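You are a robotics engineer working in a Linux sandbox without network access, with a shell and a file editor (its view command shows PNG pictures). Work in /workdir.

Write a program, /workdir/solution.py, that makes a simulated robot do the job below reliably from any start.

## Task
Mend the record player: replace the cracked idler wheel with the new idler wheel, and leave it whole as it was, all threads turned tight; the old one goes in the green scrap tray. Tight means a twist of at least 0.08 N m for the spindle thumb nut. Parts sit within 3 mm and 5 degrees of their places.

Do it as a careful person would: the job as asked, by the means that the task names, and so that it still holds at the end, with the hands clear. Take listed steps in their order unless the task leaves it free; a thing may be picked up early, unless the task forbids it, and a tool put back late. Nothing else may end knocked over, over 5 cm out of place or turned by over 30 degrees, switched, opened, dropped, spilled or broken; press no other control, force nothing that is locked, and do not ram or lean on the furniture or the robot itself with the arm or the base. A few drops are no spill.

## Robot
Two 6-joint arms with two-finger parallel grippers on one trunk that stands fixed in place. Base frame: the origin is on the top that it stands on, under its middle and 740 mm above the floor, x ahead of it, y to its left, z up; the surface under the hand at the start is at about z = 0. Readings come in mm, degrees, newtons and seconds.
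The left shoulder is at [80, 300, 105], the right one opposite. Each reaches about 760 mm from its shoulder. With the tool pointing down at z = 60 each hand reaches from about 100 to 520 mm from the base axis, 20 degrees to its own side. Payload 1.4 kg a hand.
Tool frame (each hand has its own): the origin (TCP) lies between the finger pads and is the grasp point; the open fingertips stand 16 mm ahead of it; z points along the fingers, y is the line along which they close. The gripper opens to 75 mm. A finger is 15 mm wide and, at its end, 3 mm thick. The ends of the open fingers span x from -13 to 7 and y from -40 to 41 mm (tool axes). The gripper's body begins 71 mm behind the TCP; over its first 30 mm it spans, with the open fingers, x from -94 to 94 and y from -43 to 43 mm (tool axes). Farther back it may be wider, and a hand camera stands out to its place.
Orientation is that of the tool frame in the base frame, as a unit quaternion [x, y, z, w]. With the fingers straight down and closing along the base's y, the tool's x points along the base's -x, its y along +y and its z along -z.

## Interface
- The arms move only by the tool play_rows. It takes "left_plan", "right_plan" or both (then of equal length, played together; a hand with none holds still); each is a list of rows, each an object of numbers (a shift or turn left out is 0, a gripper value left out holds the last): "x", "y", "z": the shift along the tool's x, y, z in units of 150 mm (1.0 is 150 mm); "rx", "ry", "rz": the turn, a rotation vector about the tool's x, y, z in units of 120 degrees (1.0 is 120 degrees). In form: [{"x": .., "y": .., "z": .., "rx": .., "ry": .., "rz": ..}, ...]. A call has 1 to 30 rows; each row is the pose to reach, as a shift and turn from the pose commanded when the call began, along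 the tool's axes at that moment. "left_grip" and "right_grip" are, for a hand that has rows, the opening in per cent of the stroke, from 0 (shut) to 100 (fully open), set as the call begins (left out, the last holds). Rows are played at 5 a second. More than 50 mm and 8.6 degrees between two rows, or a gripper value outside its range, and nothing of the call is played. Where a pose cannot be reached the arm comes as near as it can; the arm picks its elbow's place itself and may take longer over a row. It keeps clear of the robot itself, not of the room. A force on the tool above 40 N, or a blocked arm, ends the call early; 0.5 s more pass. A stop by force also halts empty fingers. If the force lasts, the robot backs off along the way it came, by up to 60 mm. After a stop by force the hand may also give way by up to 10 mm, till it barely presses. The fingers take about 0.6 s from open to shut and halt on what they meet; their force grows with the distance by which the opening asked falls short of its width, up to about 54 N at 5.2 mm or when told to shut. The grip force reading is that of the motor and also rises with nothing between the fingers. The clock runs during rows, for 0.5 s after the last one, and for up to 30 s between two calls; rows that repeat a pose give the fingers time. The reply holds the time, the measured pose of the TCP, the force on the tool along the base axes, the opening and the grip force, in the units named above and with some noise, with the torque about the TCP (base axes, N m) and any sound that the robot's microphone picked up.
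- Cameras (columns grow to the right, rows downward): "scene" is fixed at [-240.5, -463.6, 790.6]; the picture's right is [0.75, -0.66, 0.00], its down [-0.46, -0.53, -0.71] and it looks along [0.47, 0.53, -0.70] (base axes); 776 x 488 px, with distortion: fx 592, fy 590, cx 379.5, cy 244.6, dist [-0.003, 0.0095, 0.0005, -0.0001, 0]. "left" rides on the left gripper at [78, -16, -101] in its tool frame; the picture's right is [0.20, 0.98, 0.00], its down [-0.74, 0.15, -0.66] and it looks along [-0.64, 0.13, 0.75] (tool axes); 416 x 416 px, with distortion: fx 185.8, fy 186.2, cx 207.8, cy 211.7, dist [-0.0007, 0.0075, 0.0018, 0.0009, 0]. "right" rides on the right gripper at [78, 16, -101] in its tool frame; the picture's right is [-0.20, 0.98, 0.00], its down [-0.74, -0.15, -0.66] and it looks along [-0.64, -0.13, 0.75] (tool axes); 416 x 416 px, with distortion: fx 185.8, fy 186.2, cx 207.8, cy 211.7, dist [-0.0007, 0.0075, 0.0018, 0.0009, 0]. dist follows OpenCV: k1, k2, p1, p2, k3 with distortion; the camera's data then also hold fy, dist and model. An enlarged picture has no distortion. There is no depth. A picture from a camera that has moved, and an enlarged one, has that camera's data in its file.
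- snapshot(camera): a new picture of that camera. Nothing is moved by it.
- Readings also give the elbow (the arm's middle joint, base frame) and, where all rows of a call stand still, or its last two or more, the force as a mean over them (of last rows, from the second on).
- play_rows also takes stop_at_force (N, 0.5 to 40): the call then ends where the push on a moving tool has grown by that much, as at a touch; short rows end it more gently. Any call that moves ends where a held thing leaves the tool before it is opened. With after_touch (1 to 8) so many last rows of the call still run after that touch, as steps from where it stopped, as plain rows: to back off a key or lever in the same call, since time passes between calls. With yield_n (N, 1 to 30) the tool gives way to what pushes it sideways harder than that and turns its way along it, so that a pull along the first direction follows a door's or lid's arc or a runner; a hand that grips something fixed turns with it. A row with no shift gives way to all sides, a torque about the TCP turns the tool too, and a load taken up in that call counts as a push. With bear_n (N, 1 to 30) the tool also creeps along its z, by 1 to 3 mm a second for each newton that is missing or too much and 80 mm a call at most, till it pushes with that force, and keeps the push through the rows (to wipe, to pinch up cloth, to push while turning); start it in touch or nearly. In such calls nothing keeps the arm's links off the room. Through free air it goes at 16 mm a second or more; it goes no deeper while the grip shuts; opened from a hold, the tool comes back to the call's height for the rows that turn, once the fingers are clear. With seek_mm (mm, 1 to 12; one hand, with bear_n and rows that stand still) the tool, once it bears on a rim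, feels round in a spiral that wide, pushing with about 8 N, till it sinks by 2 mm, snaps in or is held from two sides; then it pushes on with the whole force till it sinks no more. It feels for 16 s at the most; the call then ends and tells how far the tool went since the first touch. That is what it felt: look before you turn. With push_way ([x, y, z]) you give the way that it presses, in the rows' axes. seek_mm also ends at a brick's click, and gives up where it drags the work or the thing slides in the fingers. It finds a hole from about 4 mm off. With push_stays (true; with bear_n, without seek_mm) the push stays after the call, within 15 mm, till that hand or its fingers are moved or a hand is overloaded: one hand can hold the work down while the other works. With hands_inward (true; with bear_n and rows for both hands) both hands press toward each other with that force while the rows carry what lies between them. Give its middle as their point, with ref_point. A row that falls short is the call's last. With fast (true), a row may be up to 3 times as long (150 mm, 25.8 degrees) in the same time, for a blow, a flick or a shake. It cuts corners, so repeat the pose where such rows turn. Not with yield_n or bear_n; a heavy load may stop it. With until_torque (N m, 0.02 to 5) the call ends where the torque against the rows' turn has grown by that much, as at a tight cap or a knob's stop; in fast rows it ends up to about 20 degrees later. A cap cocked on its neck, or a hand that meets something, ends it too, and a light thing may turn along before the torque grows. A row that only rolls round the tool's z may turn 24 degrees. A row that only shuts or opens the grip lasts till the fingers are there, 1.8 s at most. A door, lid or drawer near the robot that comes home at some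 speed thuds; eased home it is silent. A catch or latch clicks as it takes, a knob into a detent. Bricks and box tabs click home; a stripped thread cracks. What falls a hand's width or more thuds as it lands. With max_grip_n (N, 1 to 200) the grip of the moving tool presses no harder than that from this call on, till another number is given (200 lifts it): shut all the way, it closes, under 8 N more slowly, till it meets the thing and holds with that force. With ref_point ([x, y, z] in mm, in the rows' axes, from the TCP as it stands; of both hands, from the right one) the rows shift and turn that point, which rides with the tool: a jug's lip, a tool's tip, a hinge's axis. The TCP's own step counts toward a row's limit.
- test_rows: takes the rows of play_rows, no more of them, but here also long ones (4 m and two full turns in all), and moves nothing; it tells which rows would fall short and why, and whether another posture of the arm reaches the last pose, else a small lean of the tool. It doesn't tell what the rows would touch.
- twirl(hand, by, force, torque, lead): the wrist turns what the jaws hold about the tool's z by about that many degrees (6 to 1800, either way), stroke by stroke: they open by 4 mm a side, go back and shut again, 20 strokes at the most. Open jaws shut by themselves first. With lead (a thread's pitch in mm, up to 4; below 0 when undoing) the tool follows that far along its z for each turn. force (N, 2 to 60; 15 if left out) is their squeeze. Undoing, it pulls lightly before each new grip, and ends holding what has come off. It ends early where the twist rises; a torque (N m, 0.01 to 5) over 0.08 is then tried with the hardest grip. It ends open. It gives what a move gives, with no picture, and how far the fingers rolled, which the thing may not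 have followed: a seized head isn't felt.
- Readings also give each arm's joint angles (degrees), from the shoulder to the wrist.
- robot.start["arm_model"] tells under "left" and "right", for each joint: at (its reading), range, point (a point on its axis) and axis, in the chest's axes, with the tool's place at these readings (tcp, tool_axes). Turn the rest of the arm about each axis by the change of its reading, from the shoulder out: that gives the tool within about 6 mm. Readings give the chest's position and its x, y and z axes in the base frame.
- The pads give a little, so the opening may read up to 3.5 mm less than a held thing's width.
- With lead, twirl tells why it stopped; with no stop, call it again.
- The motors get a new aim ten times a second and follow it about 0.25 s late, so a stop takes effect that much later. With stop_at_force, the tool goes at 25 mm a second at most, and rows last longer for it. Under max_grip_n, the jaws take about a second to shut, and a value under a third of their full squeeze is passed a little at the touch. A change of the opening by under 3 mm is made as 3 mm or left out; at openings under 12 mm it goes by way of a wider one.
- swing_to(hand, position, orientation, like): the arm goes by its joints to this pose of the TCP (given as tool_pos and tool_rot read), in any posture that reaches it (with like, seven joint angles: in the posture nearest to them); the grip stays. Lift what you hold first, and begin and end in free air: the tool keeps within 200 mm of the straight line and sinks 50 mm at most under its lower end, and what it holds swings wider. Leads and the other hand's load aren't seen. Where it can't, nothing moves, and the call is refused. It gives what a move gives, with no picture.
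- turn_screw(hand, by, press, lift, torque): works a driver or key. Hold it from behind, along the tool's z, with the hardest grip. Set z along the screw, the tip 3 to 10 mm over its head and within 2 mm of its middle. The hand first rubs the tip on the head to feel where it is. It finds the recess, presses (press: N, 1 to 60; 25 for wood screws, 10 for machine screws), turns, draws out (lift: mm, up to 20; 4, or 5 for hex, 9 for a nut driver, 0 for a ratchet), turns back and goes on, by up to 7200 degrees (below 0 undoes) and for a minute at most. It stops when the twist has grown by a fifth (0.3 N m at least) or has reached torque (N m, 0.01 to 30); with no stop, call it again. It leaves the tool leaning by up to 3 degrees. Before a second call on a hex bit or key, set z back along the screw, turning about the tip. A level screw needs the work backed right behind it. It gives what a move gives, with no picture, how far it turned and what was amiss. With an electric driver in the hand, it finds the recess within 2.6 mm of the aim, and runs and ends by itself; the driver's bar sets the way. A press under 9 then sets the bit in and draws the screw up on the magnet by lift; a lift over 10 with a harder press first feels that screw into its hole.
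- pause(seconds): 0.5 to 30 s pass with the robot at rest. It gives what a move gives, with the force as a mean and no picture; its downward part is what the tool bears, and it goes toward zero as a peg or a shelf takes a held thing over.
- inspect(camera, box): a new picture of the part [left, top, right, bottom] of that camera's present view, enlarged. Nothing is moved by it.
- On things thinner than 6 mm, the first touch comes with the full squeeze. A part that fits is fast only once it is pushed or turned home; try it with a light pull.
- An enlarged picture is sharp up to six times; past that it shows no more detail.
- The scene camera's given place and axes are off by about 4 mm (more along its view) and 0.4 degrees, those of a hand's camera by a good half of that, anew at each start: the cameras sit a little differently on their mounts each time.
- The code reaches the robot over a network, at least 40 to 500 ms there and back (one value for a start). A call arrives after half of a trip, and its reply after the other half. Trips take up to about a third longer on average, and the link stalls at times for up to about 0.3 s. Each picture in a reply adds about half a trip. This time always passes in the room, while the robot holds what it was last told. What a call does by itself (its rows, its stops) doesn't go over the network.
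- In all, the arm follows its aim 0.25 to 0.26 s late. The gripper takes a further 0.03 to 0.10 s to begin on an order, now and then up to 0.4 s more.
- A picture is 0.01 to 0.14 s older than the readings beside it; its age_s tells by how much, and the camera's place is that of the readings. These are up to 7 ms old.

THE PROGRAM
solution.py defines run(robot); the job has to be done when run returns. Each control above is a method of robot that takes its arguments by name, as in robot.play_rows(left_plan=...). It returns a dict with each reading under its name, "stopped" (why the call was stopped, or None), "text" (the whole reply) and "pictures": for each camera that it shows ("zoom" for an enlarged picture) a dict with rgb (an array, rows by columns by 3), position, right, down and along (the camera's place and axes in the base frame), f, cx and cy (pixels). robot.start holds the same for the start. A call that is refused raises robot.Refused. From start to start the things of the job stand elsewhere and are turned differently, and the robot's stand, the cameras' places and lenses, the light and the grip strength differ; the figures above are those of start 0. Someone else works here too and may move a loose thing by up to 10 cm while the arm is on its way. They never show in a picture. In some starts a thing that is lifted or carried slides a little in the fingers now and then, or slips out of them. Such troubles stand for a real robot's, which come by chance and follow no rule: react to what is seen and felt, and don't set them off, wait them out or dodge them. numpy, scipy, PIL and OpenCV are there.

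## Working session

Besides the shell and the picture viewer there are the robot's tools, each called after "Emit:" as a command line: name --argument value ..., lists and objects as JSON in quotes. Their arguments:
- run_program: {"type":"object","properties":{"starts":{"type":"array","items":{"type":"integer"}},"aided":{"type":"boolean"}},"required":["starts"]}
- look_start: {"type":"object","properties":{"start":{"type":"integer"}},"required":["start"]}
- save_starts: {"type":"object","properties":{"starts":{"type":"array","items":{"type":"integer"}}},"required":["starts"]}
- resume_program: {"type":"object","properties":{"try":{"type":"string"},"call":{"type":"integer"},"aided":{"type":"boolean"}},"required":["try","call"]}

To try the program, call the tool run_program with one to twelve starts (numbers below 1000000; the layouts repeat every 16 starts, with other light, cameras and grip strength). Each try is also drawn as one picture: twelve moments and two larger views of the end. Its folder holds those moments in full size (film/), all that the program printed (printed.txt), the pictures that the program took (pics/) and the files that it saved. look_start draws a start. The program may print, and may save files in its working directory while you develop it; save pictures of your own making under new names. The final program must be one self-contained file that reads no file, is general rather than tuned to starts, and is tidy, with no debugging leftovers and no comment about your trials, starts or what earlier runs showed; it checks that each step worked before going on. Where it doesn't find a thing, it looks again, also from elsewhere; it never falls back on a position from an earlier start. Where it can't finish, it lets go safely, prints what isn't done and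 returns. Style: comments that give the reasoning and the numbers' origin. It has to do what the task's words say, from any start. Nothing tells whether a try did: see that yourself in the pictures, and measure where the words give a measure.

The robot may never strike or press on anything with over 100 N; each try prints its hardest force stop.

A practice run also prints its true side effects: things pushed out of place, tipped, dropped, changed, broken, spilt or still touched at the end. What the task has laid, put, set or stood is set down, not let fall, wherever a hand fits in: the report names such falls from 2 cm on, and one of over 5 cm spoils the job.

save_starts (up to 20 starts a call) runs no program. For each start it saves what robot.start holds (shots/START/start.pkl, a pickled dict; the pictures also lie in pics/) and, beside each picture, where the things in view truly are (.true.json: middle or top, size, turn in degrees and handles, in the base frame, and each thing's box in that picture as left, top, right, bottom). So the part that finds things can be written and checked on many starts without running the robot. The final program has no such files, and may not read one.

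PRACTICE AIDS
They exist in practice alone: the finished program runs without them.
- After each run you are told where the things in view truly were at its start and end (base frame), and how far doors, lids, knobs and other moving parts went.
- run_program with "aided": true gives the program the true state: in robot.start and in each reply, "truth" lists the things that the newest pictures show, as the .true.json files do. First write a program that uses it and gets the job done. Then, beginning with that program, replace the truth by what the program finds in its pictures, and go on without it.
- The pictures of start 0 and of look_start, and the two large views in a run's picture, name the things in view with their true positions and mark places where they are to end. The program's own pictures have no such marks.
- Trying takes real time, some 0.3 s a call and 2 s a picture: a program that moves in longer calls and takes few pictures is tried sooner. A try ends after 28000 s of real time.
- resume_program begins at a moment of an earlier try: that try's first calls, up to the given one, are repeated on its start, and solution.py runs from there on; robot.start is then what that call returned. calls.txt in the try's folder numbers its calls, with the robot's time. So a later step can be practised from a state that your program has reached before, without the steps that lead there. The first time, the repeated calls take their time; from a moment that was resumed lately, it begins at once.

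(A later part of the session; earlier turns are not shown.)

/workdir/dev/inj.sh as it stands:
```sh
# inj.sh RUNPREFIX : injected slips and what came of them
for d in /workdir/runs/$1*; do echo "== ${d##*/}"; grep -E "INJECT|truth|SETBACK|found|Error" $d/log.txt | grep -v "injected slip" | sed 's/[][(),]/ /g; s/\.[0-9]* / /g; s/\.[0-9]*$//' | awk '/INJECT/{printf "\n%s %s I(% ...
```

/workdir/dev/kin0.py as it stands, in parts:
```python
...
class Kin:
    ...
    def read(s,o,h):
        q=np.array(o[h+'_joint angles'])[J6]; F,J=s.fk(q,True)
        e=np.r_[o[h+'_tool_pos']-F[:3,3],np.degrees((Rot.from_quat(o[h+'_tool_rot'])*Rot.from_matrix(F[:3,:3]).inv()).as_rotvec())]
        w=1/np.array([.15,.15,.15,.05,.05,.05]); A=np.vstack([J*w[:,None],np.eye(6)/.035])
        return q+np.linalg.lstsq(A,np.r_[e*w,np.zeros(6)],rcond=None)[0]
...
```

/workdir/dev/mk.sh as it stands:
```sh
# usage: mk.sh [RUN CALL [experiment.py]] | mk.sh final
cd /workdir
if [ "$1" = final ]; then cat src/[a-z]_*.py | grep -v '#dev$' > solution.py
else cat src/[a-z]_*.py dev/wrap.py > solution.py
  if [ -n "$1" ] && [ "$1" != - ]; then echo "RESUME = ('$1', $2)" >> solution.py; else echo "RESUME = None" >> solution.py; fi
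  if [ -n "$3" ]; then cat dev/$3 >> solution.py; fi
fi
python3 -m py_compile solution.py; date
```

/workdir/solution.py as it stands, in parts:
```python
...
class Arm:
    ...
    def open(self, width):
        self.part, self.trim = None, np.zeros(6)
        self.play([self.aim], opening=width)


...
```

Emit:
resume_program --try "030_start118" --call 339 --aided true

```text
start 118: the program ran to its end; ended at 1319 s after 705 calls; force stops 0; side effects: none; picture: runs/043_start118/film.png
truly, at the start (base frame, mm): portable record player middle [270.0, 41.0, 56.0], turned -77.0 degrees; new idler wheel middle [157.0, -227.0, 5.0], turned -75.0 degrees; turntable platter middle [267.0, 73.0, 82.0], turned -77.0 degrees; spindle thumb nut middle [267.0, 73.0, 108.0], turned -77.0 degrees; scrap top [263.0, -175.0, 4.0], turned -90.0 degrees; tent card middle [428.0, -400.0, 25.0], turned -90.0 degrees; green scrap tray middle [263.0, -175.0, 11.0], turned -90.0 degrees; finished oil lamp middle [448.0, -520.0, 111.0], turned -120.0 degrees; shade ring middle [208.0, -390.0, 5.0], turned -70.0 degrees; leaflet middle [517.0, 42.0, 133.0], turned -90.0 degrees; china lamp font middle [178.0, -580.0, 48.0], turned -90.0 degrees; lamp burner middle [81.0, -446.0, 20.0], turned 50.0 degrees
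truly, at the end (base frame, mm): portable record player middle [270.0, 41.0, 56.0], turned -77.0 degrees; turntable platter middle [267.0, 73.0, 82.0], turned -79.0 degrees; spindle thumb nut middle [306.0, 274.0, 6.0], turned 18.0 degrees; cracked idler wheel middle [259.0, -179.0, 9.0], turned -148.0 degrees; scrap top [263.0, -175.0, 4.0], turned -90.0 degrees; shade ring middle [208.0, -390.0, 5.0], turned -70.0 degrees; green scrap tray middle [263.0, -175.0, 11.0], turned -90.0 degrees; tent card middle [428.0, -400.0, 25.0], turned -90.0 degrees; lamp burner middle [81.0, -446.0, 20.0], turned 50.0 degrees; finished oil lamp middle [448.0, -520.0, 111.0], turned -120.0 degrees; leaflet middle [517.0, 42.0, 133.0], turned -90.0 degrees; china lamp font middle [178.0, -580.0, 48.0], turned -90.0 degrees
```

```bash
cd /workdir && sh dev/inj.sh 043_
```

```text
== 043_start118

354 thumb I(252,87,141) T(267,129,94/180) F(252,130,88/180) T(307,274,6/0)
469 thumb I(269,105,141) T(287,112,94/0) F(273,114,88/0) T(305,273,6/0)
529 thumb I(290,161,141) T(305,162,64/0) F(290,164,57/0) !553 the record player is not where it was F(292,164,57/0) !588 the record player is not where it was F(292,165,57/0) T(307,275,6/0)
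675 thumb I(293,170,142) T(307,170,64/0) F(292,173,57/0) T(307,273,6/0)
728 thumb I(298,232,141) T(311,233,6/0) F(296,234,0/0) T(307,275,6/0)
777 thumb I(300,225,142) T(314,224,6/0) F(299,227,0/0) T(307,274,6/0)
824 thumb I(263,93,142) T(295,97,100/90) F(280,98,88/90) T(306,274,6/0)
910 thumb I(297,238,141) T(309,239,6/0) F(294,240,0/0) T(306,275,6/0)
959 thumb I(298,241,141) T(310,241,6/0) F(295,242,0/0) T(307,274,6/0)
1008 thumb I(276,118,141) T(294,124,94/0) F(278,124,88/0) T(306,274,6/0)
```

```bash
cd /workdir && cp -r src src_043; sh dev/mk.sh
```

```text
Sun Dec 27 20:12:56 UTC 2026
```

Emit:
run_program --starts '[126,127,128,129,130,131,132,133,134,135,136,137]' --aided true

```text
start 126: the program ran to its end; ended at 643 s after 527 calls; force stops 0; side effects: none; picture: runs/044_start126/film.png
truly, at the start (base frame, mm): portable record player middle [235.0, 74.0, 56.0], turned -59.0 degrees; new idler wheel middle [109.0, -171.0, 5.0], turned -93.0 degrees; turntable platter middle [222.0, 103.0, 82.0], turned -59.0 degrees; spindle thumb nut middle [222.0, 103.0, 108.0], turned -59.0 degrees; scrap top [263.0, -175.0, 4.0], turned -90.0 degrees; tent card middle [428.0, -400.0, 25.0], turned -90.0 degrees; green scrap tray middle [263.0, -175.0, 11.0], turned -90.0 degrees; finished oil lamp middle [448.0, -520.0, 111.0], turned -120.0 degrees; shade ring middle [208.0, -390.0, 5.0], turned -70.0 degrees; leaflet middle [507.0, 21.0, 133.0], turned -90.0 degrees; china lamp font middle [178.0, -580.0, 48.0], turned -90.0 degrees; lamp burner middle [81.0, -446.0, 20.0], turned 50.0 degrees
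truly, at the end (base frame, mm): portable record player middle [235.0, 74.0, 56.0], turned -59.0 degrees; turntable platter middle [222.0, 104.0, 82.0], turned -61.0 degrees; spindle thumb nut middle [222.0, 103.0, 108.0], turned -21.0 degrees; cracked idler wheel middle [255.0, -178.0, 9.0], turned -145.0 degrees; scrap top [263.0, -175.0, 4.0], turned -90.0 degrees; shade ring middle [208.0, -390.0, 5.0], turned -70.0 degrees; green scrap tray middle [263.0, -175.0, 11.0], turned -90.0 degrees; tent card middle [428.0, -400.0, 25.0], turned -90.0 degrees; lamp burner middle [81.0, -446.0, 20.0], turned 50.0 degrees; china lamp font middle [178.0, -580.0, 48.0], turned -90.0 degrees; finished oil lamp middle [448.0, -520.0, 111.0], turned -120.0 degrees; leaflet middle [507.0, 21.0, 133.0], turned -90.0 degrees
The record player is mended.

start 127: the program ran to its end; ended at 504 s after 427 calls; force stops 0; side effects: none; picture: runs/044_start127/film.png
truly, at the start (base frame, mm): portable record player middle [219.0, 57.0, 56.0], turned -112.0 degrees; new idler wheel middle [166.0, -204.0, 5.0], turned -120.0 degrees; turntable platter middle [235.0, 85.0, 82.0], turned -112.0 degrees; spindle thumb nut middle [235.0, 85.0, 108.0], turned -112.0 degrees; scrap top [263.0, -175.0, 4.0], turned -90.0 degrees; tent card middle [428.0, -400.0, 25.0], turned -90.0 degrees; green scrap tray middle [263.0, -175.0, 11.0], turned -90.0 degrees; finished oil lamp middle [448.0, -520.0, 111.0], turned -120.0 degrees; shade ring middle [208.0, -390.0, 5.0], turned -70.0 degrees; leaflet middle [512.0, 39.0, 133.0], turned -93.0 degrees
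truly, at the end (base frame, mm): portable record player middle [219.0, 57.0, 56.0], turned -112.0 degrees; turntable platter middle [235.0, 85.0, 82.0], turned -104.0 degrees; spindle thumb nut middle [235.0, 85.0, 108.0], turned -68.0 degrees; cracked idler wheel middle [257.0, -178.0, 9.0], turned -153.0 degrees; scrap top [263.0, -175.0, 4.0], turned -90.0 degrees; shade ring middle [208.0, -390.0, 5.0], turned -70.0 degrees; green scrap tray middle [263.0, -175.0, 11.0], turned -90.0 degrees; tent card middle [428.0, -400.0, 25.0], turned -90.0 degrees; finished oil lamp middle [448.0, -520.0, 111.0], turned -120.0 degrees; leaflet middle [512.0, 39.0, 133.0], turned -93.0 degrees
The record player is mended.

start 128: the program ran to its end; ended at 657 s after 476 calls; force stops 0; side effects: none; picture: runs/044_start128/film.png
truly, at the start (base frame, mm): portable record player middle [259.0, 67.0, 56.0], turned -96.0 degrees; new idler wheel middle [135.0, -215.0, 5.0], turned -92.0 degrees; turntable platter middle [266.0, 98.0, 82.0], turned -96.0 degrees; spindle thumb nut middle [266.0, 98.0, 108.0], turned -96.0 degrees; scrap top [263.0, -175.0, 4.0], turned -90.0 degrees; tent card middle [428.0, -400.0, 25.0], turned -90.0 degrees; green scrap tray middle [263.0, -175.0, 11.0], turned -90.0 degrees; finished oil lamp middle [448.0, -520.0, 111.0], turned -120.0 degrees; shade ring middle [208.0, -390.0, 5.0], turned -70.0 degrees; leaflet middle [521.0, 51.0, 133.0], turned -92.0 degrees; china lamp font middle [178.0, -580.0, 48.0], turned -90.0 degrees; lamp burner middle [81.0, -446.0, 20.0], turned 50.0 degrees
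truly, at the end (base frame, mm): portable record player middle [259.0, 67.0, 56.0], turned -96.0 degrees; turntable platter middle [266.0, 99.0, 82.0], turned -97.0 degrees; spindle thumb nut middle [266.0, 98.0, 108.0], turned -57.0 degrees; cracked idler wheel middle [256.0, -179.0, 9.0], turned -151.0 degrees; scrap top [263.0, -175.0, 4.0], turned -90.0 degrees; green scrap tray middle [263.0, -175.0, 11.0], turned -90.0 degrees; shade ring middle [208.0, -390.0, 5.0], turned -70.0 degrees; tent card middle [428.0, -400.0, 25.0], turned -90.0 degrees; finished oil lamp middle [448.0, -520.0, 111.0], turned -120.0 degrees; china lamp font middle [178.0, -580.0, 48.0], turned -90.0 degrees; leaflet middle [521.0, 51.0, 133.0], turned -92.0 degrees
The record player is mended.

start 129: the program ran to its end; ended at 731 s after 493 calls; force stops 0; side effects: none; picture: runs/044_start129/film.png
truly, at the start (base frame, mm): portable record player middle [224.0, 50.0, 56.0], turned -60.0 degrees; new idler wheel middle [36.0, -159.0, 5.0], turned -87.0 degrees; turntable platter middle [211.0, 80.0, 82.0], turned -60.0 degrees; spindle thumb nut middle [211.0, 80.0, 108.0], turned -60.0 degrees; scrap top [263.0, -175.0, 4.0], turned -90.0 degrees; tent card middle [428.0, -400.0, 25.0], turned -90.0 degrees; green scrap tray middle [263.0, -175.0, 11.0], turned -90.0 degrees; finished oil lamp middle [448.0, -520.0, 111.0], turned -120.0 degrees; shade ring middle [208.0, -390.0, 5.0], turned -70.0 degrees; leaflet middle [514.0, -49.0, 133.0], turned -84.0 degrees; china lamp font middle [178.0, -580.0, 48.0], turned -90.0 degrees; lamp burner middle [81.0, -446.0, 20.0], turned 50.0 degrees
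truly, at the end (base frame, mm): portable record player middle [224.0, 50.0, 56.0], turned -60.0 degrees; turntable platter middle [211.0, 81.0, 82.0], turned -64.0 degrees; spindle thumb nut middle [212.0, 80.0, 108.0], turned -8.0 degrees; cracked idler wheel middle [259.0, -177.0, 9.0], turned -146.0 degrees; scrap top [263.0, -175.0, 4.0], turned -90.0 degrees; shade ring middle [208.0, -390.0, 5.0], turned -70.0 degrees; green scrap tray middle [263.0, -175.0, 11.0], turned -90.0 degrees; tent card middle [428.0, -400.0, 25.0], turned -90.0 degrees; lamp burner middle [81.0, -446.0, 20.0], turned 50.0 degrees; finished oil lamp middle [448.0, -520.0, 111.0], turned -120.0 degrees; china lamp font middle [178.0, -580.0, 48.0], turned -90.0 degrees; leaflet middle [514.0, -49.0, 133.0], turned -84.0 degrees
The record player is mended.

start 130: the program ran to its end; ended at 545 s after 434 calls; force stops 0; side effects: none; picture: runs/044_start130/film.png
truly, at the start (base frame, mm): portable record player middle [250.0, 95.0, 56.0], turned -82.0 degrees; new idler wheel middle [61.0, -89.0, 5.0], turned -78.0 degrees; turntable platter middle [249.0, 128.0, 82.0], turned -82.0 degrees; spindle thumb nut middle [249.0, 128.0, 108.0], turned -82.0 degrees; scrap top [263.0, -175.0, 4.0], turned -90.0 degrees; tent card middle [428.0, -400.0, 25.0], turned -90.0 degrees; green scrap tray middle [263.0, -175.0, 11.0], turned -90.0 degrees; finished oil lamp middle [448.0, -520.0, 111.0], turned -120.0 degrees; leaflet middle [506.0, 64.0, 133.0], turned -85.0 degrees
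truly, at the end (base frame, mm): portable record player middle [250.0, 95.0, 56.0], turned -82.0 degrees; turntable platter middle [249.0, 128.0, 82.0], turned -93.0 degrees; spindle thumb nut middle [249.0, 128.0, 108.0], turned -33.0 degrees; cracked idler wheel middle [257.0, -178.0, 9.0], turned -138.0 degrees; scrap top [263.0, -175.0, 4.0], turned -90.0 degrees; shade ring middle [208.0, -390.0, 5.0], turned -70.0 degrees; green scrap tray middle [263.0, -175.0, 11.0], turned -90.0 degrees; tent card middle [428.0, -400.0, 25.0], turned -90.0 degrees; lamp burner middle [81.0, -446.0, 20.0], turned 50.0 degrees; finished oil lamp middle [448.0, -520.0, 111.0], turned -120.0 degrees; china lamp font middle [178.0, -580.0, 48.0], turned -90.0 degrees; leaflet middle [506.0, 64.0, 133.0], turned -85.0 degrees
The record player is mended.

start 131: the program ran to its end; ended at 695 s after 497 calls; force stops 0; side effects: none; picture: runs/044_start131/film.png
truly, at the start (base frame, mm): portable record player middle [197.0, 85.0, 56.0], turned -102.0 degrees; new idler wheel middle [139.0, -185.0, 5.0], turned -51.0 degrees; turntable platter middle [208.0, 116.0, 82.0], turned -102.0 degrees; spindle thumb nut middle [208.0, 116.0, 108.0], turned -102.0 degrees; scrap top [263.0, -175.0, 4.0], turned -90.0 degrees; green scrap tray middle [263.0, -175.0, 11.0], turned -90.0 degrees; shade ring middle [208.0, -390.0, 5.0], turned -70.0 degrees; tent card middle [428.0, -400.0, 25.0], turned -90.0 degrees; finished oil lamp middle [448.0, -520.0, 111.0], turned -120.0 degrees; lamp burner middle [81.0, -446.0, 20.0], turned 50.0 degrees; leaflet middle [455.0, -35.0, 133.0], turned -96.0 degrees; china lamp font middle [178.0, -580.0, 48.0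], turned -90.0 degrees
truly, at the end (base frame, mm): portable record player middle [197.0, 85.0, 56.0], turned -102.0 degrees; turntable platter middle [207.0, 116.0, 82.0], turned -102.0 degrees; spindle thumb nut middle [208.0, 116.0, 108.0], turned -65.0 degrees; cracked idler wheel middle [254.0, -179.0, 9.0], turned -146.0 degrees; scrap top [263.0, -175.0, 4.0], turned -90.0 degrees; shade ring middle [208.0, -390.0, 5.0], turned -70.0 degrees; green scrap tray middle [263.0, -175.0, 11.0], turned -90.0 degrees; tent card middle [428.0, -400.0, 25.0], turned -90.0 degrees; lamp burner middle [81.0, -446.0, 20.0], turned 50.0 degrees; finished oil lamp middle [448.0, -520.0, 111.0], turned -120.0 degrees; china lamp font middle [178.0, -580.0, 48.0], turned -90.0 degrees; leaflet middle [455.0, -35.0, 133.0], turned -96.0 degrees
The record player is mended.

start 132: the program ran to its end; ended at 567 s after 534 calls; force stops 0; side effects: none; picture: runs/044_start132/film.png
truly, at the start (base frame, mm): portable record player middle [249.0, 72.0, 56.0], turned -103.0 degrees; new idler wheel middle [152.0, -244.0, 5.0], turned -78.0 degrees; turntable platter middle [260.0, 103.0, 82.0], turned -103.0 degrees; spindle thumb nut middle [260.0, 103.0, 108.0], turned -103.0 degrees; scrap top [263.0, -175.0, 4.0], turned -90.0 degrees; tent card middle [428.0, -400.0, 25.0], turned -90.0 degrees; green scrap tray middle [263.0, -175.0, 11.0], turned -90.0 degrees; finished oil lamp middle [448.0, -520.0, 111.0], turned -120.0 degrees; shade ring middle [208.0, -390.0, 5.0], turned -70.0 degrees; leaflet middle [501.0, -5.0, 133.0], turned -91.0 degrees; china lamp font middle [178.0, -580.0, 48.0], turned -90.0 degrees; lamp burner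 middle [81.0, -446.0, 20.0], turned 50.0 degrees
truly, at the end (base frame, mm): portable record player middle [249.0, 72.0, 56.0], turned -103.0 degrees; turntable platter middle [260.0, 103.0, 82.0], turned -104.0 degrees; spindle thumb nut middle [260.0, 103.0, 108.0], turned -60.0 degrees; cracked idler wheel middle [256.0, -174.0, 9.0], turned -151.0 degrees; scrap top [263.0, -171.0, 4.0], turned -91.0 degrees; shade ring middle [208.0, -390.0, 5.0], turned -70.0 degrees; green scrap tray middle [263.0, -171.0, 11.0], turned -91.0 degrees; tent card middle [428.0, -400.0, 25.0], turned -90.0 degrees; lamp burner middle [81.0, -446.0, 20.0], turned 50.0 degrees; finished oil lamp middle [448.0, -520.0, 111.0], turned -120.0 degrees; china lamp font middle [178.0, -580.0, 48.0], turned -90.0 degrees; leaflet middle [501.0, -5.0, 133.0], turned -91.0 degrees
The record player is mended.

start 133: the program ran to its end; ended at 663 s after 477 calls; force stops 0; side effects: none; picture: runs/044_start133/film.png
truly, at the start (base frame, mm): portable record player middle [269.0, 64.0, 56.0], turned -94.0 degrees; new idler wheel middle [143.0, -203.0, 5.0], turned -115.0 degrees; turntable platter middle [275.0, 95.0, 82.0], turned -94.0 degrees; spindle thumb nut middle [275.0, 95.0, 108.0], turned -94.0 degrees; scrap top [263.0, -175.0, 4.0], turned -90.0 degrees; tent card middle [428.0, -400.0, 25.0], turned -90.0 degrees; green scrap tray middle [263.0, -175.0, 11.0], turned -90.0 degrees; finished oil lamp middle [448.0, -520.0, 111.0], turned -120.0 degrees; shade ring middle [208.0, -390.0, 5.0], turned -70.0 degrees; leaflet middle [506.0, -46.0, 133.0], turned -86.0 degrees; china lamp font middle [178.0, -580.0, 48.0], turned -90.0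 degrees; lamp burner middle [81.0, -446.0, 20.0], turned 50.0 degrees
truly, at the end (base frame, mm): portable record player middle [269.0, 64.0, 56.0], turned -94.0 degrees; turntable platter middle [275.0, 96.0, 82.0], turned -94.0 degrees; spindle thumb nut middle [275.0, 95.0, 108.0], turned -44.0 degrees; cracked idler wheel middle [256.0, -179.0, 9.0], turned -148.0 degrees; scrap top [263.0, -176.0, 4.0], turned -90.0 degrees; shade ring middle [208.0, -390.0, 5.0], turned -70.0 degrees; green scrap tray middle [263.0, -176.0, 11.0], turned -90.0 degrees; tent card middle [428.0, -400.0, 25.0], turned -90.0 degrees; lamp burner middle [81.0, -446.0, 20.0], turned 50.0 degrees; finished oil lamp middle [448.0, -520.0, 111.0], turned -120.0 degrees; china lamp font middle [178.0, -580.0, 48.0], turned -90.0 degrees; leaflet middle [506.0, -46.0, 133.0], turned -86.0 degrees
The record player is mended.

start 134: the program ran to its end; ended at 554 s after 494 calls; force stops 0; side effects: none; picture: runs/044_start134/film.png
truly, at the start (base frame, mm): portable record player middle [270.0, 41.0, 56.0], turned -77.0 degrees; new idler wheel middle [157.0, -227.0, 5.0], turned -75.0 degrees; turntable platter middle [267.0, 73.0, 82.0], turned -77.0 degrees; spindle thumb nut middle [267.0, 73.0, 108.0], turned -77.0 degrees; scrap top [263.0, -175.0, 4.0], turned -90.0 degrees; tent card middle [428.0, -400.0, 25.0], turned -90.0 degrees; green scrap tray middle [263.0, -175.0, 11.0], turned -90.0 degrees; finished oil lamp middle [448.0, -520.0, 111.0], turned -120.0 degrees; shade ring middle [208.0, -390.0, 5.0], turned -70.0 degrees; leaflet middle [517.0, 42.0, 133.0], turned -90.0 degrees; china lamp font middle [178.0, -580.0,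 48.0], turned -90.0 degrees; lamp burner middle [81.0, -446.0, 20.0], turned 50.0 degrees
truly, at the end (base frame, mm): portable record player middle [270.0, 41.0, 56.0], turned -77.0 degrees; turntable platter middle [267.0, 74.0, 82.0], turned -78.0 degrees; spindle thumb nut middle [267.0, 73.0, 108.0], turned 26.0 degrees; cracked idler wheel middle [256.0, -177.0, 9.0], turned -147.0 degrees; scrap top [263.0, -175.0, 4.0], turned -90.0 degrees; shade ring middle [208.0, -390.0, 5.0], turned -70.0 degrees; green scrap tray middle [263.0, -175.0, 11.0], turned -90.0 degrees; tent card middle [428.0, -400.0, 25.0], turned -90.0 degrees; lamp burner middle [81.0, -446.0, 20.0], turned 50.0 degrees; finished oil lamp middle [448.0, -520.0, 111.0], turned -120.0 degrees; china lamp font middle [178.0, -580.0, 48.0], turned -90.0 degrees; leaflet middle [517.0, 42.0, 133.0], turned -90.0 degrees
The record player is mended.

start 135: the program ran to its end; ended at 562 s after 500 calls; force stops 0; side effects: none; picture: runs/044_start135/film.png
truly, at the start (base frame, mm): portable record player middle [248.0, 51.0, 56.0], turned -76.0 degrees; new idler wheel middle [70.0, -85.0, 5.0], turned -66.0 degrees; turntable platter middle [245.0, 83.0, 82.0], turned -76.0 degrees; spindle thumb nut middle [245.0, 83.0, 108.0], turned -76.0 degrees; scrap top [263.0, -175.0, 4.0], turned -90.0 degrees; tent card middle [428.0, -400.0, 25.0], turned -90.0 degrees; green scrap tray middle [263.0, -175.0, 11.0], turned -90.0 degrees; finished oil lamp middle [448.0, -520.0, 111.0], turned -120.0 degrees; leaflet middle [522.0, -99.0, 133.0], turned -94.0 degrees; shade ring middle [208.0, -390.0, 5.0], turned -70.0 degrees; china lamp font middle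 [178.0, -580.0, 48.0], turned -90.0 degrees; lamp burner middle [81.0, -446.0, 20.0], turned 50.0 degrees
truly, at the end (base frame, mm): portable record player middle [248.0, 51.0, 56.0], turned -76.0 degrees; turntable platter middle [245.0, 84.0, 82.0], turned -70.0 degrees; spindle thumb nut middle [245.0, 83.0, 108.0], turned -65.0 degrees; cracked idler wheel middle [257.0, -178.0, 9.0], turned -139.0 degrees; scrap top [263.0, -175.0, 4.0], turned -90.0 degrees; shade ring middle [208.0, -390.0, 5.0], turned -70.0 degrees; green scrap tray middle [263.0, -175.0, 11.0], turned -90.0 degrees; tent card middle [428.0, -400.0, 25.0], turned -90.0 degrees; lamp burner middle [81.0, -446.0, 20.0], turned 50.0 degrees; finished oil lamp middle [448.0, -520.0, 111.0], turned -120.0 degrees; china lamp font middle [178.0, -580.0, 48.0], turned -90.0 degrees; leaflet middle [522.0, -99.0, 133.0], turned -94.0 degrees
The record player is mended.

start 136: the program ran to its end; ended at 621 s after 548 calls; force stops 0; side effects: none; picture: runs/044_start136/film.png
truly, at the start (base frame, mm): portable record player middle [220.0, 53.0, 56.0], turned -82.0 degrees; new idler wheel middle [48.0, -115.0, 5.0], turned -99.0 degrees; turntable platter middle [220.0, 85.0, 82.0], turned -82.0 degrees; spindle thumb nut middle [220.0, 85.0, 108.0], turned -82.0 degrees; scrap top [263.0, -175.0, 4.0], turned -90.0 degrees; tent card middle [428.0, -400.0, 25.0], turned -90.0 degrees; green scrap tray middle [263.0, -175.0, 11.0], turned -90.0 degrees; finished oil lamp middle [448.0, -520.0, 111.0], turned -120.0 degrees; shade ring middle [208.0, -390.0, 5.0], turned -70.0 degrees; leaflet middle [461.0, 79.0, 133.0], turned -88.0 degrees; china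 lamp font middle [178.0, -580.0, 48.0], turned -90.0 degrees; lamp burner middle [81.0, -446.0, 20.0], turned 50.0 degrees
truly, at the end (base frame, mm): portable record player middle [220.0, 53.0, 56.0], turned -82.0 degrees; turntable platter middle [220.0, 85.0, 82.0], turned -84.0 degrees; spindle thumb nut middle [220.0, 85.0, 108.0], turned -25.0 degrees; cracked idler wheel middle [256.0, -177.0, 9.0], turned -152.0 degrees; scrap top [263.0, -175.0, 4.0], turned -90.0 degrees; shade ring middle [208.0, -390.0, 5.0], turned -70.0 degrees; green scrap tray middle [263.0, -175.0, 11.0], turned -90.0 degrees; tent card middle [428.0, -400.0, 25.0], turned -90.0 degrees; lamp burner middle [81.0, -446.0, 20.0], turned 50.0 degrees; finished oil lamp middle [448.0, -520.0, 111.0], turned -120.0 degrees; leaflet middle [461.0, 79.0, 133.0], turned -88.0 degrees; china lamp font middle [178.0, -580.0, 48.0], turned -90.0 degrees
The record player is mended.

start 137: the program ran to its end; ended at 646 s after 507 calls; force stops 0; side effects: none; picture: runs/044_start137/film.png
truly, at the start (base frame, mm): portable record player middle [230.0, 65.0, 56.0], turned -59.0 degrees; new idler wheel middle [142.0, -203.0, 5.0], turned -107.0 degrees; turntable platter middle [217.0, 95.0, 82.0], turned -59.0 degrees; spindle thumb nut middle [217.0, 95.0, 108.0], turned -59.0 degrees; scrap top [263.0, -175.0, 4.0], turned -90.0 degrees; tent card middle [428.0, -400.0, 25.0], turned -90.0 degrees; green scrap tray middle [263.0, -175.0, 11.0], turned -90.0 degrees; finished oil lamp middle [448.0, -520.0, 111.0], turned -120.0 degrees; leaflet middle [522.0, 83.0, 133.0], turned -91.0 degrees; shade ring middle [208.0, -390.0, 5.0], turned -70.0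 degrees
truly, at the end (base frame, mm): portable record player middle [230.0, 65.0, 56.0], turned -59.0 degrees; turntable platter middle [217.0, 95.0, 82.0], turned -67.0 degrees; spindle thumb nut middle [217.0, 95.0, 108.0], turned 8.0 degrees; cracked idler wheel middle [257.0, -179.0, 9.0], turned -136.0 degrees; scrap top [263.0, -175.0, 4.0], turned -90.0 degrees; shade ring middle [208.0, -390.0, 5.0], turned -70.0 degrees; green scrap tray middle [263.0, -175.0, 11.0], turned -90.0 degrees; tent card middle [428.0, -400.0, 25.0], turned -90.0 degrees; finished oil lamp middle [448.0, -520.0, 111.0], turned -120.0 degrees; china lamp font middle [178.0, -580.0, 48.0], turned -90.0 degrees; leaflet middle [522.0, 83.0, 133.0], turned -91.0 degrees
The record player is mended.
```

```bash
cd /workdir; grep -E 'SETBACK|Error|nut ends' runs/044*/log.txt | cut -c6-150
```

```text
044_start126/log.txt:208 292s SETBACK the new wheel is not where it was
044_start126/log.txt:526 640s nut ends at 104.40 True
044_start127/log.txt:426 501s nut ends at 104.29 True
044_start128/log.txt:475 653s nut ends at 104.22 True
044_start129/log.txt:492 726s nut ends at 104.68 True
044_start130/log.txt:433 541s nut ends at 104.75 True
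044_start131/log.txt:496 691s nut ends at 104.11 True
044_start132/log.txt:533 563s nut ends at 104.16 True
044_start133/log.txt:476 659s nut ends at 104.17 True
044_start134/log.txt:335 379s SETBACK the thumb nut is not where it was
044_start134/log.txt:493 550s nut ends at 104.39 True
044_start135/log.txt:128 180s SETBACK the platter slipped out of the fingers
044_start135/log.txt:499 558s nut ends at 104.25 True
044_start136/log.txt:547 617s nut ends at 104.56 True
044_start137/log.txt:506 642s nut ends at 103.94 True
```

```bash
cd /workdir && sh dev/mk.sh final && wc solution.py && awk 'length>120' solution.py | head; grep -n 'LOG\|CHECKPOINT\|#dev\|open(' solution.py | head; python3 -m pyflakes solution.py 2>/dev/null | head; python3 -c "import ast;ast.parse(open('solution.py').read())"; cat dev/mk.sh
```

```text
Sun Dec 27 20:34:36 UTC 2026
 1665 10464 83032 solution.py
754:    def open(self, width):
1344:        arm.open(part.width + 12)
1528:            arm.open(STROKE)
1575:        arm.open(44)
1595:                arm.open(min(arm.width + 12, STROKE))
# usage: mk.sh [RUN CALL [experiment.py]] | mk.sh final
cd /workdir
if [ "$1" = final ]; then cat src/[a-z]_*.py | grep -v '#dev$' > solution.py
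else cat src/[a-z]_*.py dev/wrap.py > solution.py
  if [ -n "$1" ] && [ "$1" != - ]; then echo "RESUME = ('$1', $2)" >> solution.py; else echo "RESUME = None" >> solution.py; fi
  if [ -n "$3" ]; then cat dev/$3 >> solution.py; fi
fi
python3 -m py_compile solution.py; date
```

```bash
cd /workdir && sed -n 1,330p solution.py
```

```text
"""Mend the record player: put the new idler wheel in and the cracked one into the scrap tray.

Order of work, from the leaflet: thumb nut off, platter off, idler clip off, wheels changed,
then clip, platter and nut back on.  The left hand does nut, platter and clip; the right hand,
on whose side the new wheel and the tray stand, changes the wheels.

The arms' readings are millimetres and degrees off, so they only serve to get near.  Each grasp
and each fit is steered by the hand's own camera, which sees fingers, part and player at once.
Units are mm, degrees and newtons; a pose is a 4 x 4 matrix; a part's origin is the middle of
its underside.
"""
import cv2
import numpy as np
from scipy.optimize import least_squares
from scipy.spatial import ConvexHull
from scipy.spatial.transform import Rotation

inv = np.linalg.inv
norm = np.linalg.norm


class Trouble(Exception):
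    """The job cannot go on."""


class Setback(Exception):
    """A step failed in a way that looking again and repeating it can mend."""


# ----------------------------------------------------------------------------- geometry

def twist(six):
    """The pose for a shift and a rotation vector."""
    pose = np.eye(4)
    pose[:3, :3] = Rotation.from_rotvec(np.array(six[3:], float), degrees=True).as_matrix()
    pose[:3, 3] = six[:3]
    return pose


def untwist(pose):
    return np.r_[pose[:3, 3], Rotation.from_matrix(pose[:3, :3]).as_rotvec(degrees=True)]


def frame(x=0, y=0, z=0, yaw=0):
    return twist([x, y, z, 0, 0, yaw])


def from_axes(axes, position):
    pose = np.eye(4)
    pose[:3, :3] = Rotation.from_matrix(np.transpose(axes)).as_matrix()
    pose[:3, 3] = position
    return pose


def apply(pose, points):
    return np.asarray(points, float) @ pose[:3, :3].T + pose[:3, 3]


def bearing(vector):
    return np.degrees(np.arctan2(vector[1], vector[0]))


def wrap(angle):
    return (angle + 180) % 360 - 180


def slope(pose):
    """The angle between the pose's z and the vertical."""
    return np.degrees(np.arccos(np.clip(pose[2, 2], -1, 1)))


def attitude(pose):
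    return frame(*-pose[:3, 3]) @ pose


def ring(radius, z, angles, centre=(0, 0)):
    a = np.radians(angles)
    return np.c_[centre[0] + radius * np.cos(a), centre[1] + radius * np.sin(a), np.full(len(a), z)]


class Solid:
    """A convex body that can hide things from a camera or be in the hand's way."""

    def __init__(self, corners):
        self.corners = np.array(corners, float)
        self.planes = np.unique(ConvexHull(self.corners).equations.round(6), axis=0)

    @classmethod
    def box(cls, xs, ys, zs):
        return cls([(x, y, z) for x in xs for y in ys for z in zs])

    @classmethod
    def drum(cls, radius, zs, centre=(0, 0)):
        return cls(np.vstack([ring(radius, z, np.arange(0, 360, 18), centre) for z in zs]))

    def moved(self, pose):
        return Solid(apply(pose, self.corners))

    def distance(self, points):
        """Negative inside; outside it errs on the short side."""
        return (points @ self.planes[:, :3].T + self.planes[:, 3]).max(-1)

    def hides(self, points, eye):
        start = points @ self.planes[:, :3].T + self.planes[:, 3]
        gain = self.planes[:, :3] @ eye + self.planes[:, 3] - start
        cross = -start / np.where(np.abs(gain) < 1e-9, 1e-9, gain)
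        enters = np.where(gain <= -1e-9, cross, 0).max(1)
        leaves = np.where(gain > -1e-9, cross, 1).min(1)
        return np.maximum(enters, 0) < np.minimum(leaves, 1)


# ------------------------------------------------------------------------------- vision

# Mixes of red, green and blue that are higher inside an edge than outside it.
LIGHT = np.array([0.25, 0.6, 0.15])
DARK = -LIGHT
YELLOW = np.array([0.6, 0.4, -1.0])
NO_BLUE = np.array([0.0, 0.0, -1.0])
BROWN = np.array([1.0, -1.0, 0.0])
GREEN = np.array([-0.6, 1.0, -0.4])
ANY = np.zeros(3)  # stands for any change of colour


class Picture:
    """A picture and its pinhole.  All that are measured in come from inspect, without distortion."""

    def __init__(self, shot):
        self.pose = from_axes([shot["right"], shot["down"], shot["along"]], shot["position"])
        self.focal = np.array([shot["f"], shot.get("fy", shot["f"])])
        self.centre = np.array([shot["cx"], shot["cy"]]) - 0.5  # array indices name pixel middles
        self.size = np.array(shot["rgb"].shape[1::-1])
        self.image = cv2.GaussianBlur(shot["rgb"].astype(np.float32), (0, 0), 0.8)

    def pixels(self, points):
        return points[..., :2] / np.maximum(points[..., 2:], 1e-3) * self.focal + self.centre

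    def shows(self, pixels):
        return ((pixels > 3) & (pixels < self.size - 4)).all(-1)

    def colours(self, pixels):
        at = np.clip(pixels, -9, 9999).astype(np.float32)
        return cv2.remap(self.image, at[..., 0], at[..., 1], cv2.INTER_LINEAR,
                         borderMode=cv2.BORDER_REPLICATE)


# An edge list has a row for each sample: point, direction along, direction outward, colour mix.

def arc(radius, z, mix, count, span=(0, 360), centre=(0, 0)):
    angles = span[0] + (np.arange(count) + 0.5) * (span[1] - span[0]) / count
    return np.stack([ring(radius, z, angles, centre), ring(1, 0, angles + 90), ring(1, 0, angles),
                     np.tile(mix, (count, 1))], 1)


def line(start, end, outward, mix, count):
    along = np.subtract(end, start)
    points = start + along * ((np.arange(count) + 0.5) / count)[:, None]
    return np.stack(np.broadcast_arrays(points, along / norm(along), np.array(outward), mix), 1)


def move_edges(pose, edges):
    return np.concatenate([apply(pose, edges[:, :1]), apply(attitude(pose), edges[:, 1:3]), edges[:, 3:]], 1)


def silhouette(eye, bottom, top, count, centre=(0, 0)):
    """Outline of an upright drum from above: near side of its foot, far side of its top.

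    bottom and top are (radius, height, colour mix); returns those two arcs."""
    away = eye[:2] - centre
    toward = bearing(away)
    half = np.degrees(np.arccos(min(1, bottom[0] / norm(away))))
    near = arc(*bottom, int(count * half / 180), (toward - 0.85 * half, toward + 0.85 * half), centre)
    far = arc(*top, count - len(near), (toward + 1.1 * half, toward + 360 - 1.1 * half), centre)
    return [near, far]


def match(picture, pose, edges, reach):
    """Looks across each edge, `reach` pixels either way, for a step in its colour mix.

    Returns where the steps are, the directions of search and a weight from their strength."""
    point, along, outward, mix = edges.transpose(1, 0, 2)
    pixel = picture.pixels(apply(pose, point))
    tangent = picture.pixels(apply(pose, point + 0.1 * along)) - pixel
    tangent /= norm(tangent, axis=1, keepdims=True) + 1e-12
    normal = tangent[:, ::-1] * [-1, 1]
    out = picture.pixels(apply(pose, point + 0.1 * outward)) - pixel
    normal *= np.sign((out * normal).sum(1, keepdims=True))
    steps = np.arange(-reach - 1, reach + 1.01, 0.5)
    across = pixel[:, None] + steps[:, None] * normal[:, None]
    # Three parallel profiles average the grain out.
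    profile = sum(picture.colours(across + side * tangent[:, None]) for side in (-1.5, 0, 1.5)) / 3
    change, steps = profile[:, :-2] - profile[:, 2:], steps[1:-1]
    drop = np.where(mix.any(1, keepdims=True), (change * mix[:, None]).sum(2), norm(change, axis=2) / 2)
    peak = np.zeros(drop.shape, bool)
    peak[:, 1:-1] = (drop[:, 1:-1] >= drop[:, :-2]) & (drop[:, 1:-1] > drop[:, 2:])
    best = (drop * peak * np.exp(-0.5 * (steps / (0.8 * reach)) ** 2)).argmax(1).clip(1, len(steps) - 2)
    rows = np.arange(len(best))
    before, top, after = (drop[rows, best + k] for k in (-1, 0, 1))
    shift = steps[best] + 0.25 * np.clip((before - after) / np.minimum(before - 2 * top + after, -1e-6), -1, 1)
    # A step of 2 grey levels stands out of the grain; from 10 on all steps are equally sure.
    weight = np.where(peak[rows, best] & (top > 2), np.minimum(top / 10, 1), 0)
    return pixel + shift[:, None] * normal, normal, weight


def fit(picture, guess, outline, blockers, spread, reaches):
    """Refines a thing's pose in the camera's frame until its edges lie on those in the picture.

    outline(eye) lists the edges seen from a place, blockers are solids in the camera's frame,
    spread says how far each of the six coordinates may be from the guess, and reaches are the
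    widths of search in turn.  Returns the pose and the share of the edges in view that it meets."""
    pose, stiffness = guess, np.diag(1 / np.square(spread))
    for reach in reaches:
        edges = np.vstack(outline(inv(pose)[:3, 3]))
        seen = apply(pose, edges[:, 0])
        in_view = (seen[:, 2] > 20) & picture.shows(picture.pixels(seen))
        for solid in blockers:  # they stand in keeping with the guess
            in_view &= ~solid.hides(apply(guess, edges[:, 0]), np.zeros(3))
        edges = edges[in_view]
        if len(edges) < 20:
            return guess, 0.0
        found, normal, strength = match(picture, pose, edges, reach)

        def misses(trial):
            return ((picture.pixels(apply(trial, edges[:, 0])) - found) * normal).sum(1)

        for scale in (reach / 2, reach / 4, reach / 6, reach / 6):
            miss = misses(pose)
            change = np.stack([misses(pose @ twist(step)) - miss for step in 0.01 * np.eye(6)], 1) / 0.01
            weight = strength / (1 + (miss / max(scale, 0.5)) ** 2) ** 2  # false matches fade out
            pull = change.T @ (weight * miss) + stiffness @ untwist(inv(guess) @ pose)
            pose = pose @ twist(-np.linalg.solve(change.T @ (change * weight[:, None]) + stiffness, pull))
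    return pose, np.mean((np.abs(misses(pose)) < max(1.0, reach / 3)) & (strength > 0))


def scan(picture, view, thing, places, attitudes):
    """Coarse search: tries a thing at each place in each attitude.  Returns the poses with their scores.

    view takes base points to the camera's frame.  The score, at most 1, is the mean contrast
    across the thing's marks, sampled inside and outside.  Taken between logarithms it depends on
    neither exposure nor colour cast; a ratio of e^0.4 = 1.5 counts in full."""
    def score(batch, turn):
        point, _, outward = apply(turn, thing.marks[:, :3]).transpose(1, 0, 2)
        inside, outside = (picture.pixels(apply(view, batch[:, None] + point + side * thing.gap * outward))
                           for side in (-1, 1))
        ratio = np.log((picture.colours(inside) + 6) / (picture.colours(outside) + 6))
        contrast = np.clip((ratio * thing.marks[:, 3]).sum(2) / 0.4, -1, 1)
        return (contrast * picture.shows(inside) * picture.shows(outside)).mean(1)

    batches = np.array_split(places, len(places) // 5000 + 1)
    scores = np.array([np.concatenate([score(batch, turn) for batch in batches]) for turn in attitudes])
    best = scores.max(0)
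    found = []
    while len(found) < 3 and best.max() > 0:
        k = best.argmax()
        near = norm(places - places[k], axis=1) < 15
        plateau = near & (best > best[k] - 0.02) & (places[:, 2] == places[k, 2])  # a strong contrast saturates
        found.append((frame(*places[plateau].mean(0)) @ attitudes[scores[:, k].argmax()], best[k]))
        best = np.where(near, 0, best)
    return found


def grid(centre, half, pitch):
    """Places in a square round the centre, at its height."""
    steps = np.arange(-(half // pitch), half // pitch + 1) * pitch
    return np.array([(x, y, 0) for x in steps for y in steps]) + centre


# ------------------------------------------------------------------------ the things

# The player's frame has its origin on the bench under the spindle, and x toward the tone arm.
# All sizes here were measured in the hand cameras' pictures.
DECK_X, DECK_Y, DECK_Z = (-88.0, 152.0), (-99.5, 90.5), 57.8
SPINDLE, SPINDLE_TOP = (0.0, 0.0), 112.0
POST, POST_TOP = (38.0, -38.0), 79.5  # the idler wheel's post
MOTOR = (14.6, -38.0)
KNOB = (-72.1, -81.7)

PLAYER_SOLIDS = [
    Solid.box((-93, 157), (-104.5, 95.5), (0, DECK_Z - 1)),  # case
    Solid.box((113, 139), (-92, 86), (80, 101)),             # tone arm
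    Solid.box((110, 142), (52, 84), (57, 85)),               # its bearing
    Solid.drum(11, (57, 72), KNOB),
    Solid.drum(8.5, (57, 69.5), SPINDLE),
    Solid.drum(3.7, (69, 100), SPINDLE),
    Solid.drum(1, (100, SPINDLE_TOP - 0.5), SPINDLE),        # slim, so that its own edges show
    Solid.drum(2.7, (57, POST_TOP), POST),
    Solid.drum(2.7, (59, 73), MOTOR),
]
TRAY_HALF, TRAY_FLOOR, TRAY_TOP = (50.0, 42.5), 4.0, 22.0

# The robot keeps clear of itself only by its readings, which can be a centimetre off.
# So its trunk is drawn that much too thick here.
STAND_SOLIDS = [
    Solid.drum(57, (0, 55)),    # the trunk's foot
    Solid.drum(45, (55, 110)),  # its turret, and the pole that leans back from there
    Solid(np.vstack([ring(32, z, range(0, 360, 30), (x, 0)) for x, z in ((0, 95), (-160, 548))])),
    *[Solid.box((15, 105), (y - 105, y + 105), (0, 15)) for y in (-300, 300)],  # the arms' plates
    *[Solid.drum(30, (0, 130), (60, y)) for y in (-300, 300)],                  # and their feet
]
BENCH_LEFT = 400.0  # the bench ends flush with the left arm's plate


def border(xs, ys, z, mix, pitch):
    """The four sides of a rectangle, short of its rounded corners: low x, high x, low y, high y."""
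    (x0, x1), (y0, y1) = xs, ys
    sides = [((x0, y0 + 6), (x0, y1 - 6), (-1, 0, 0)), ((x1, y0 + 6), (x1, y1 - 6), (1, 0, 0)),
             ((x0 + 6, y0), (x1 - 6, y0), (0, -1, 0)), ((x0 + 6, y1), (x1 - 6, y1), (0, 1, 0))]
    return [line(np.r_[a, z], np.r_[b, z], outward, mix, int(norm(np.subtract(a, b)) / pitch))
            for a, b, outward in sides]


def deck_outline(eye):
    return border(DECK_X, DECK_Y, DECK_Z, LIGHT, 4) + [
        arc(7.1, 58.2, DARK, 24, (60, 300), MOTOR),
        *silhouette(eye, (9, DECK_Z, NO_BLUE), (9, 70, NO_BLUE), 36, SPINDLE)]


def tray_outline(eye):
    """A far wall's rim stands out against the bench, a near one's against the shade inside."""
    a, b = TRAY_HALF
    near = eye[0] < -a, eye[0] > a, eye[1] < -b, eye[1] > b
    outer = border((-a, a), (-b, b), TRAY_TOP - 0.5, GREEN, 3)
    inner = border((2.7 - a, a - 2.7), (2.7 - b, b - 2.7), TRAY_TOP - 0.3, DARK, 5)
    return [inner[side] if near[side] else outer[side] for side in range(4)]


def nut_outline(eye):
    # Only its top face is free of knurls.  Brass mirrors its surroundings, so that may be light or dark.
    return [arc(11.7, 11, ANY, 72), arc(3.3, 11, ANY, 24)]
```

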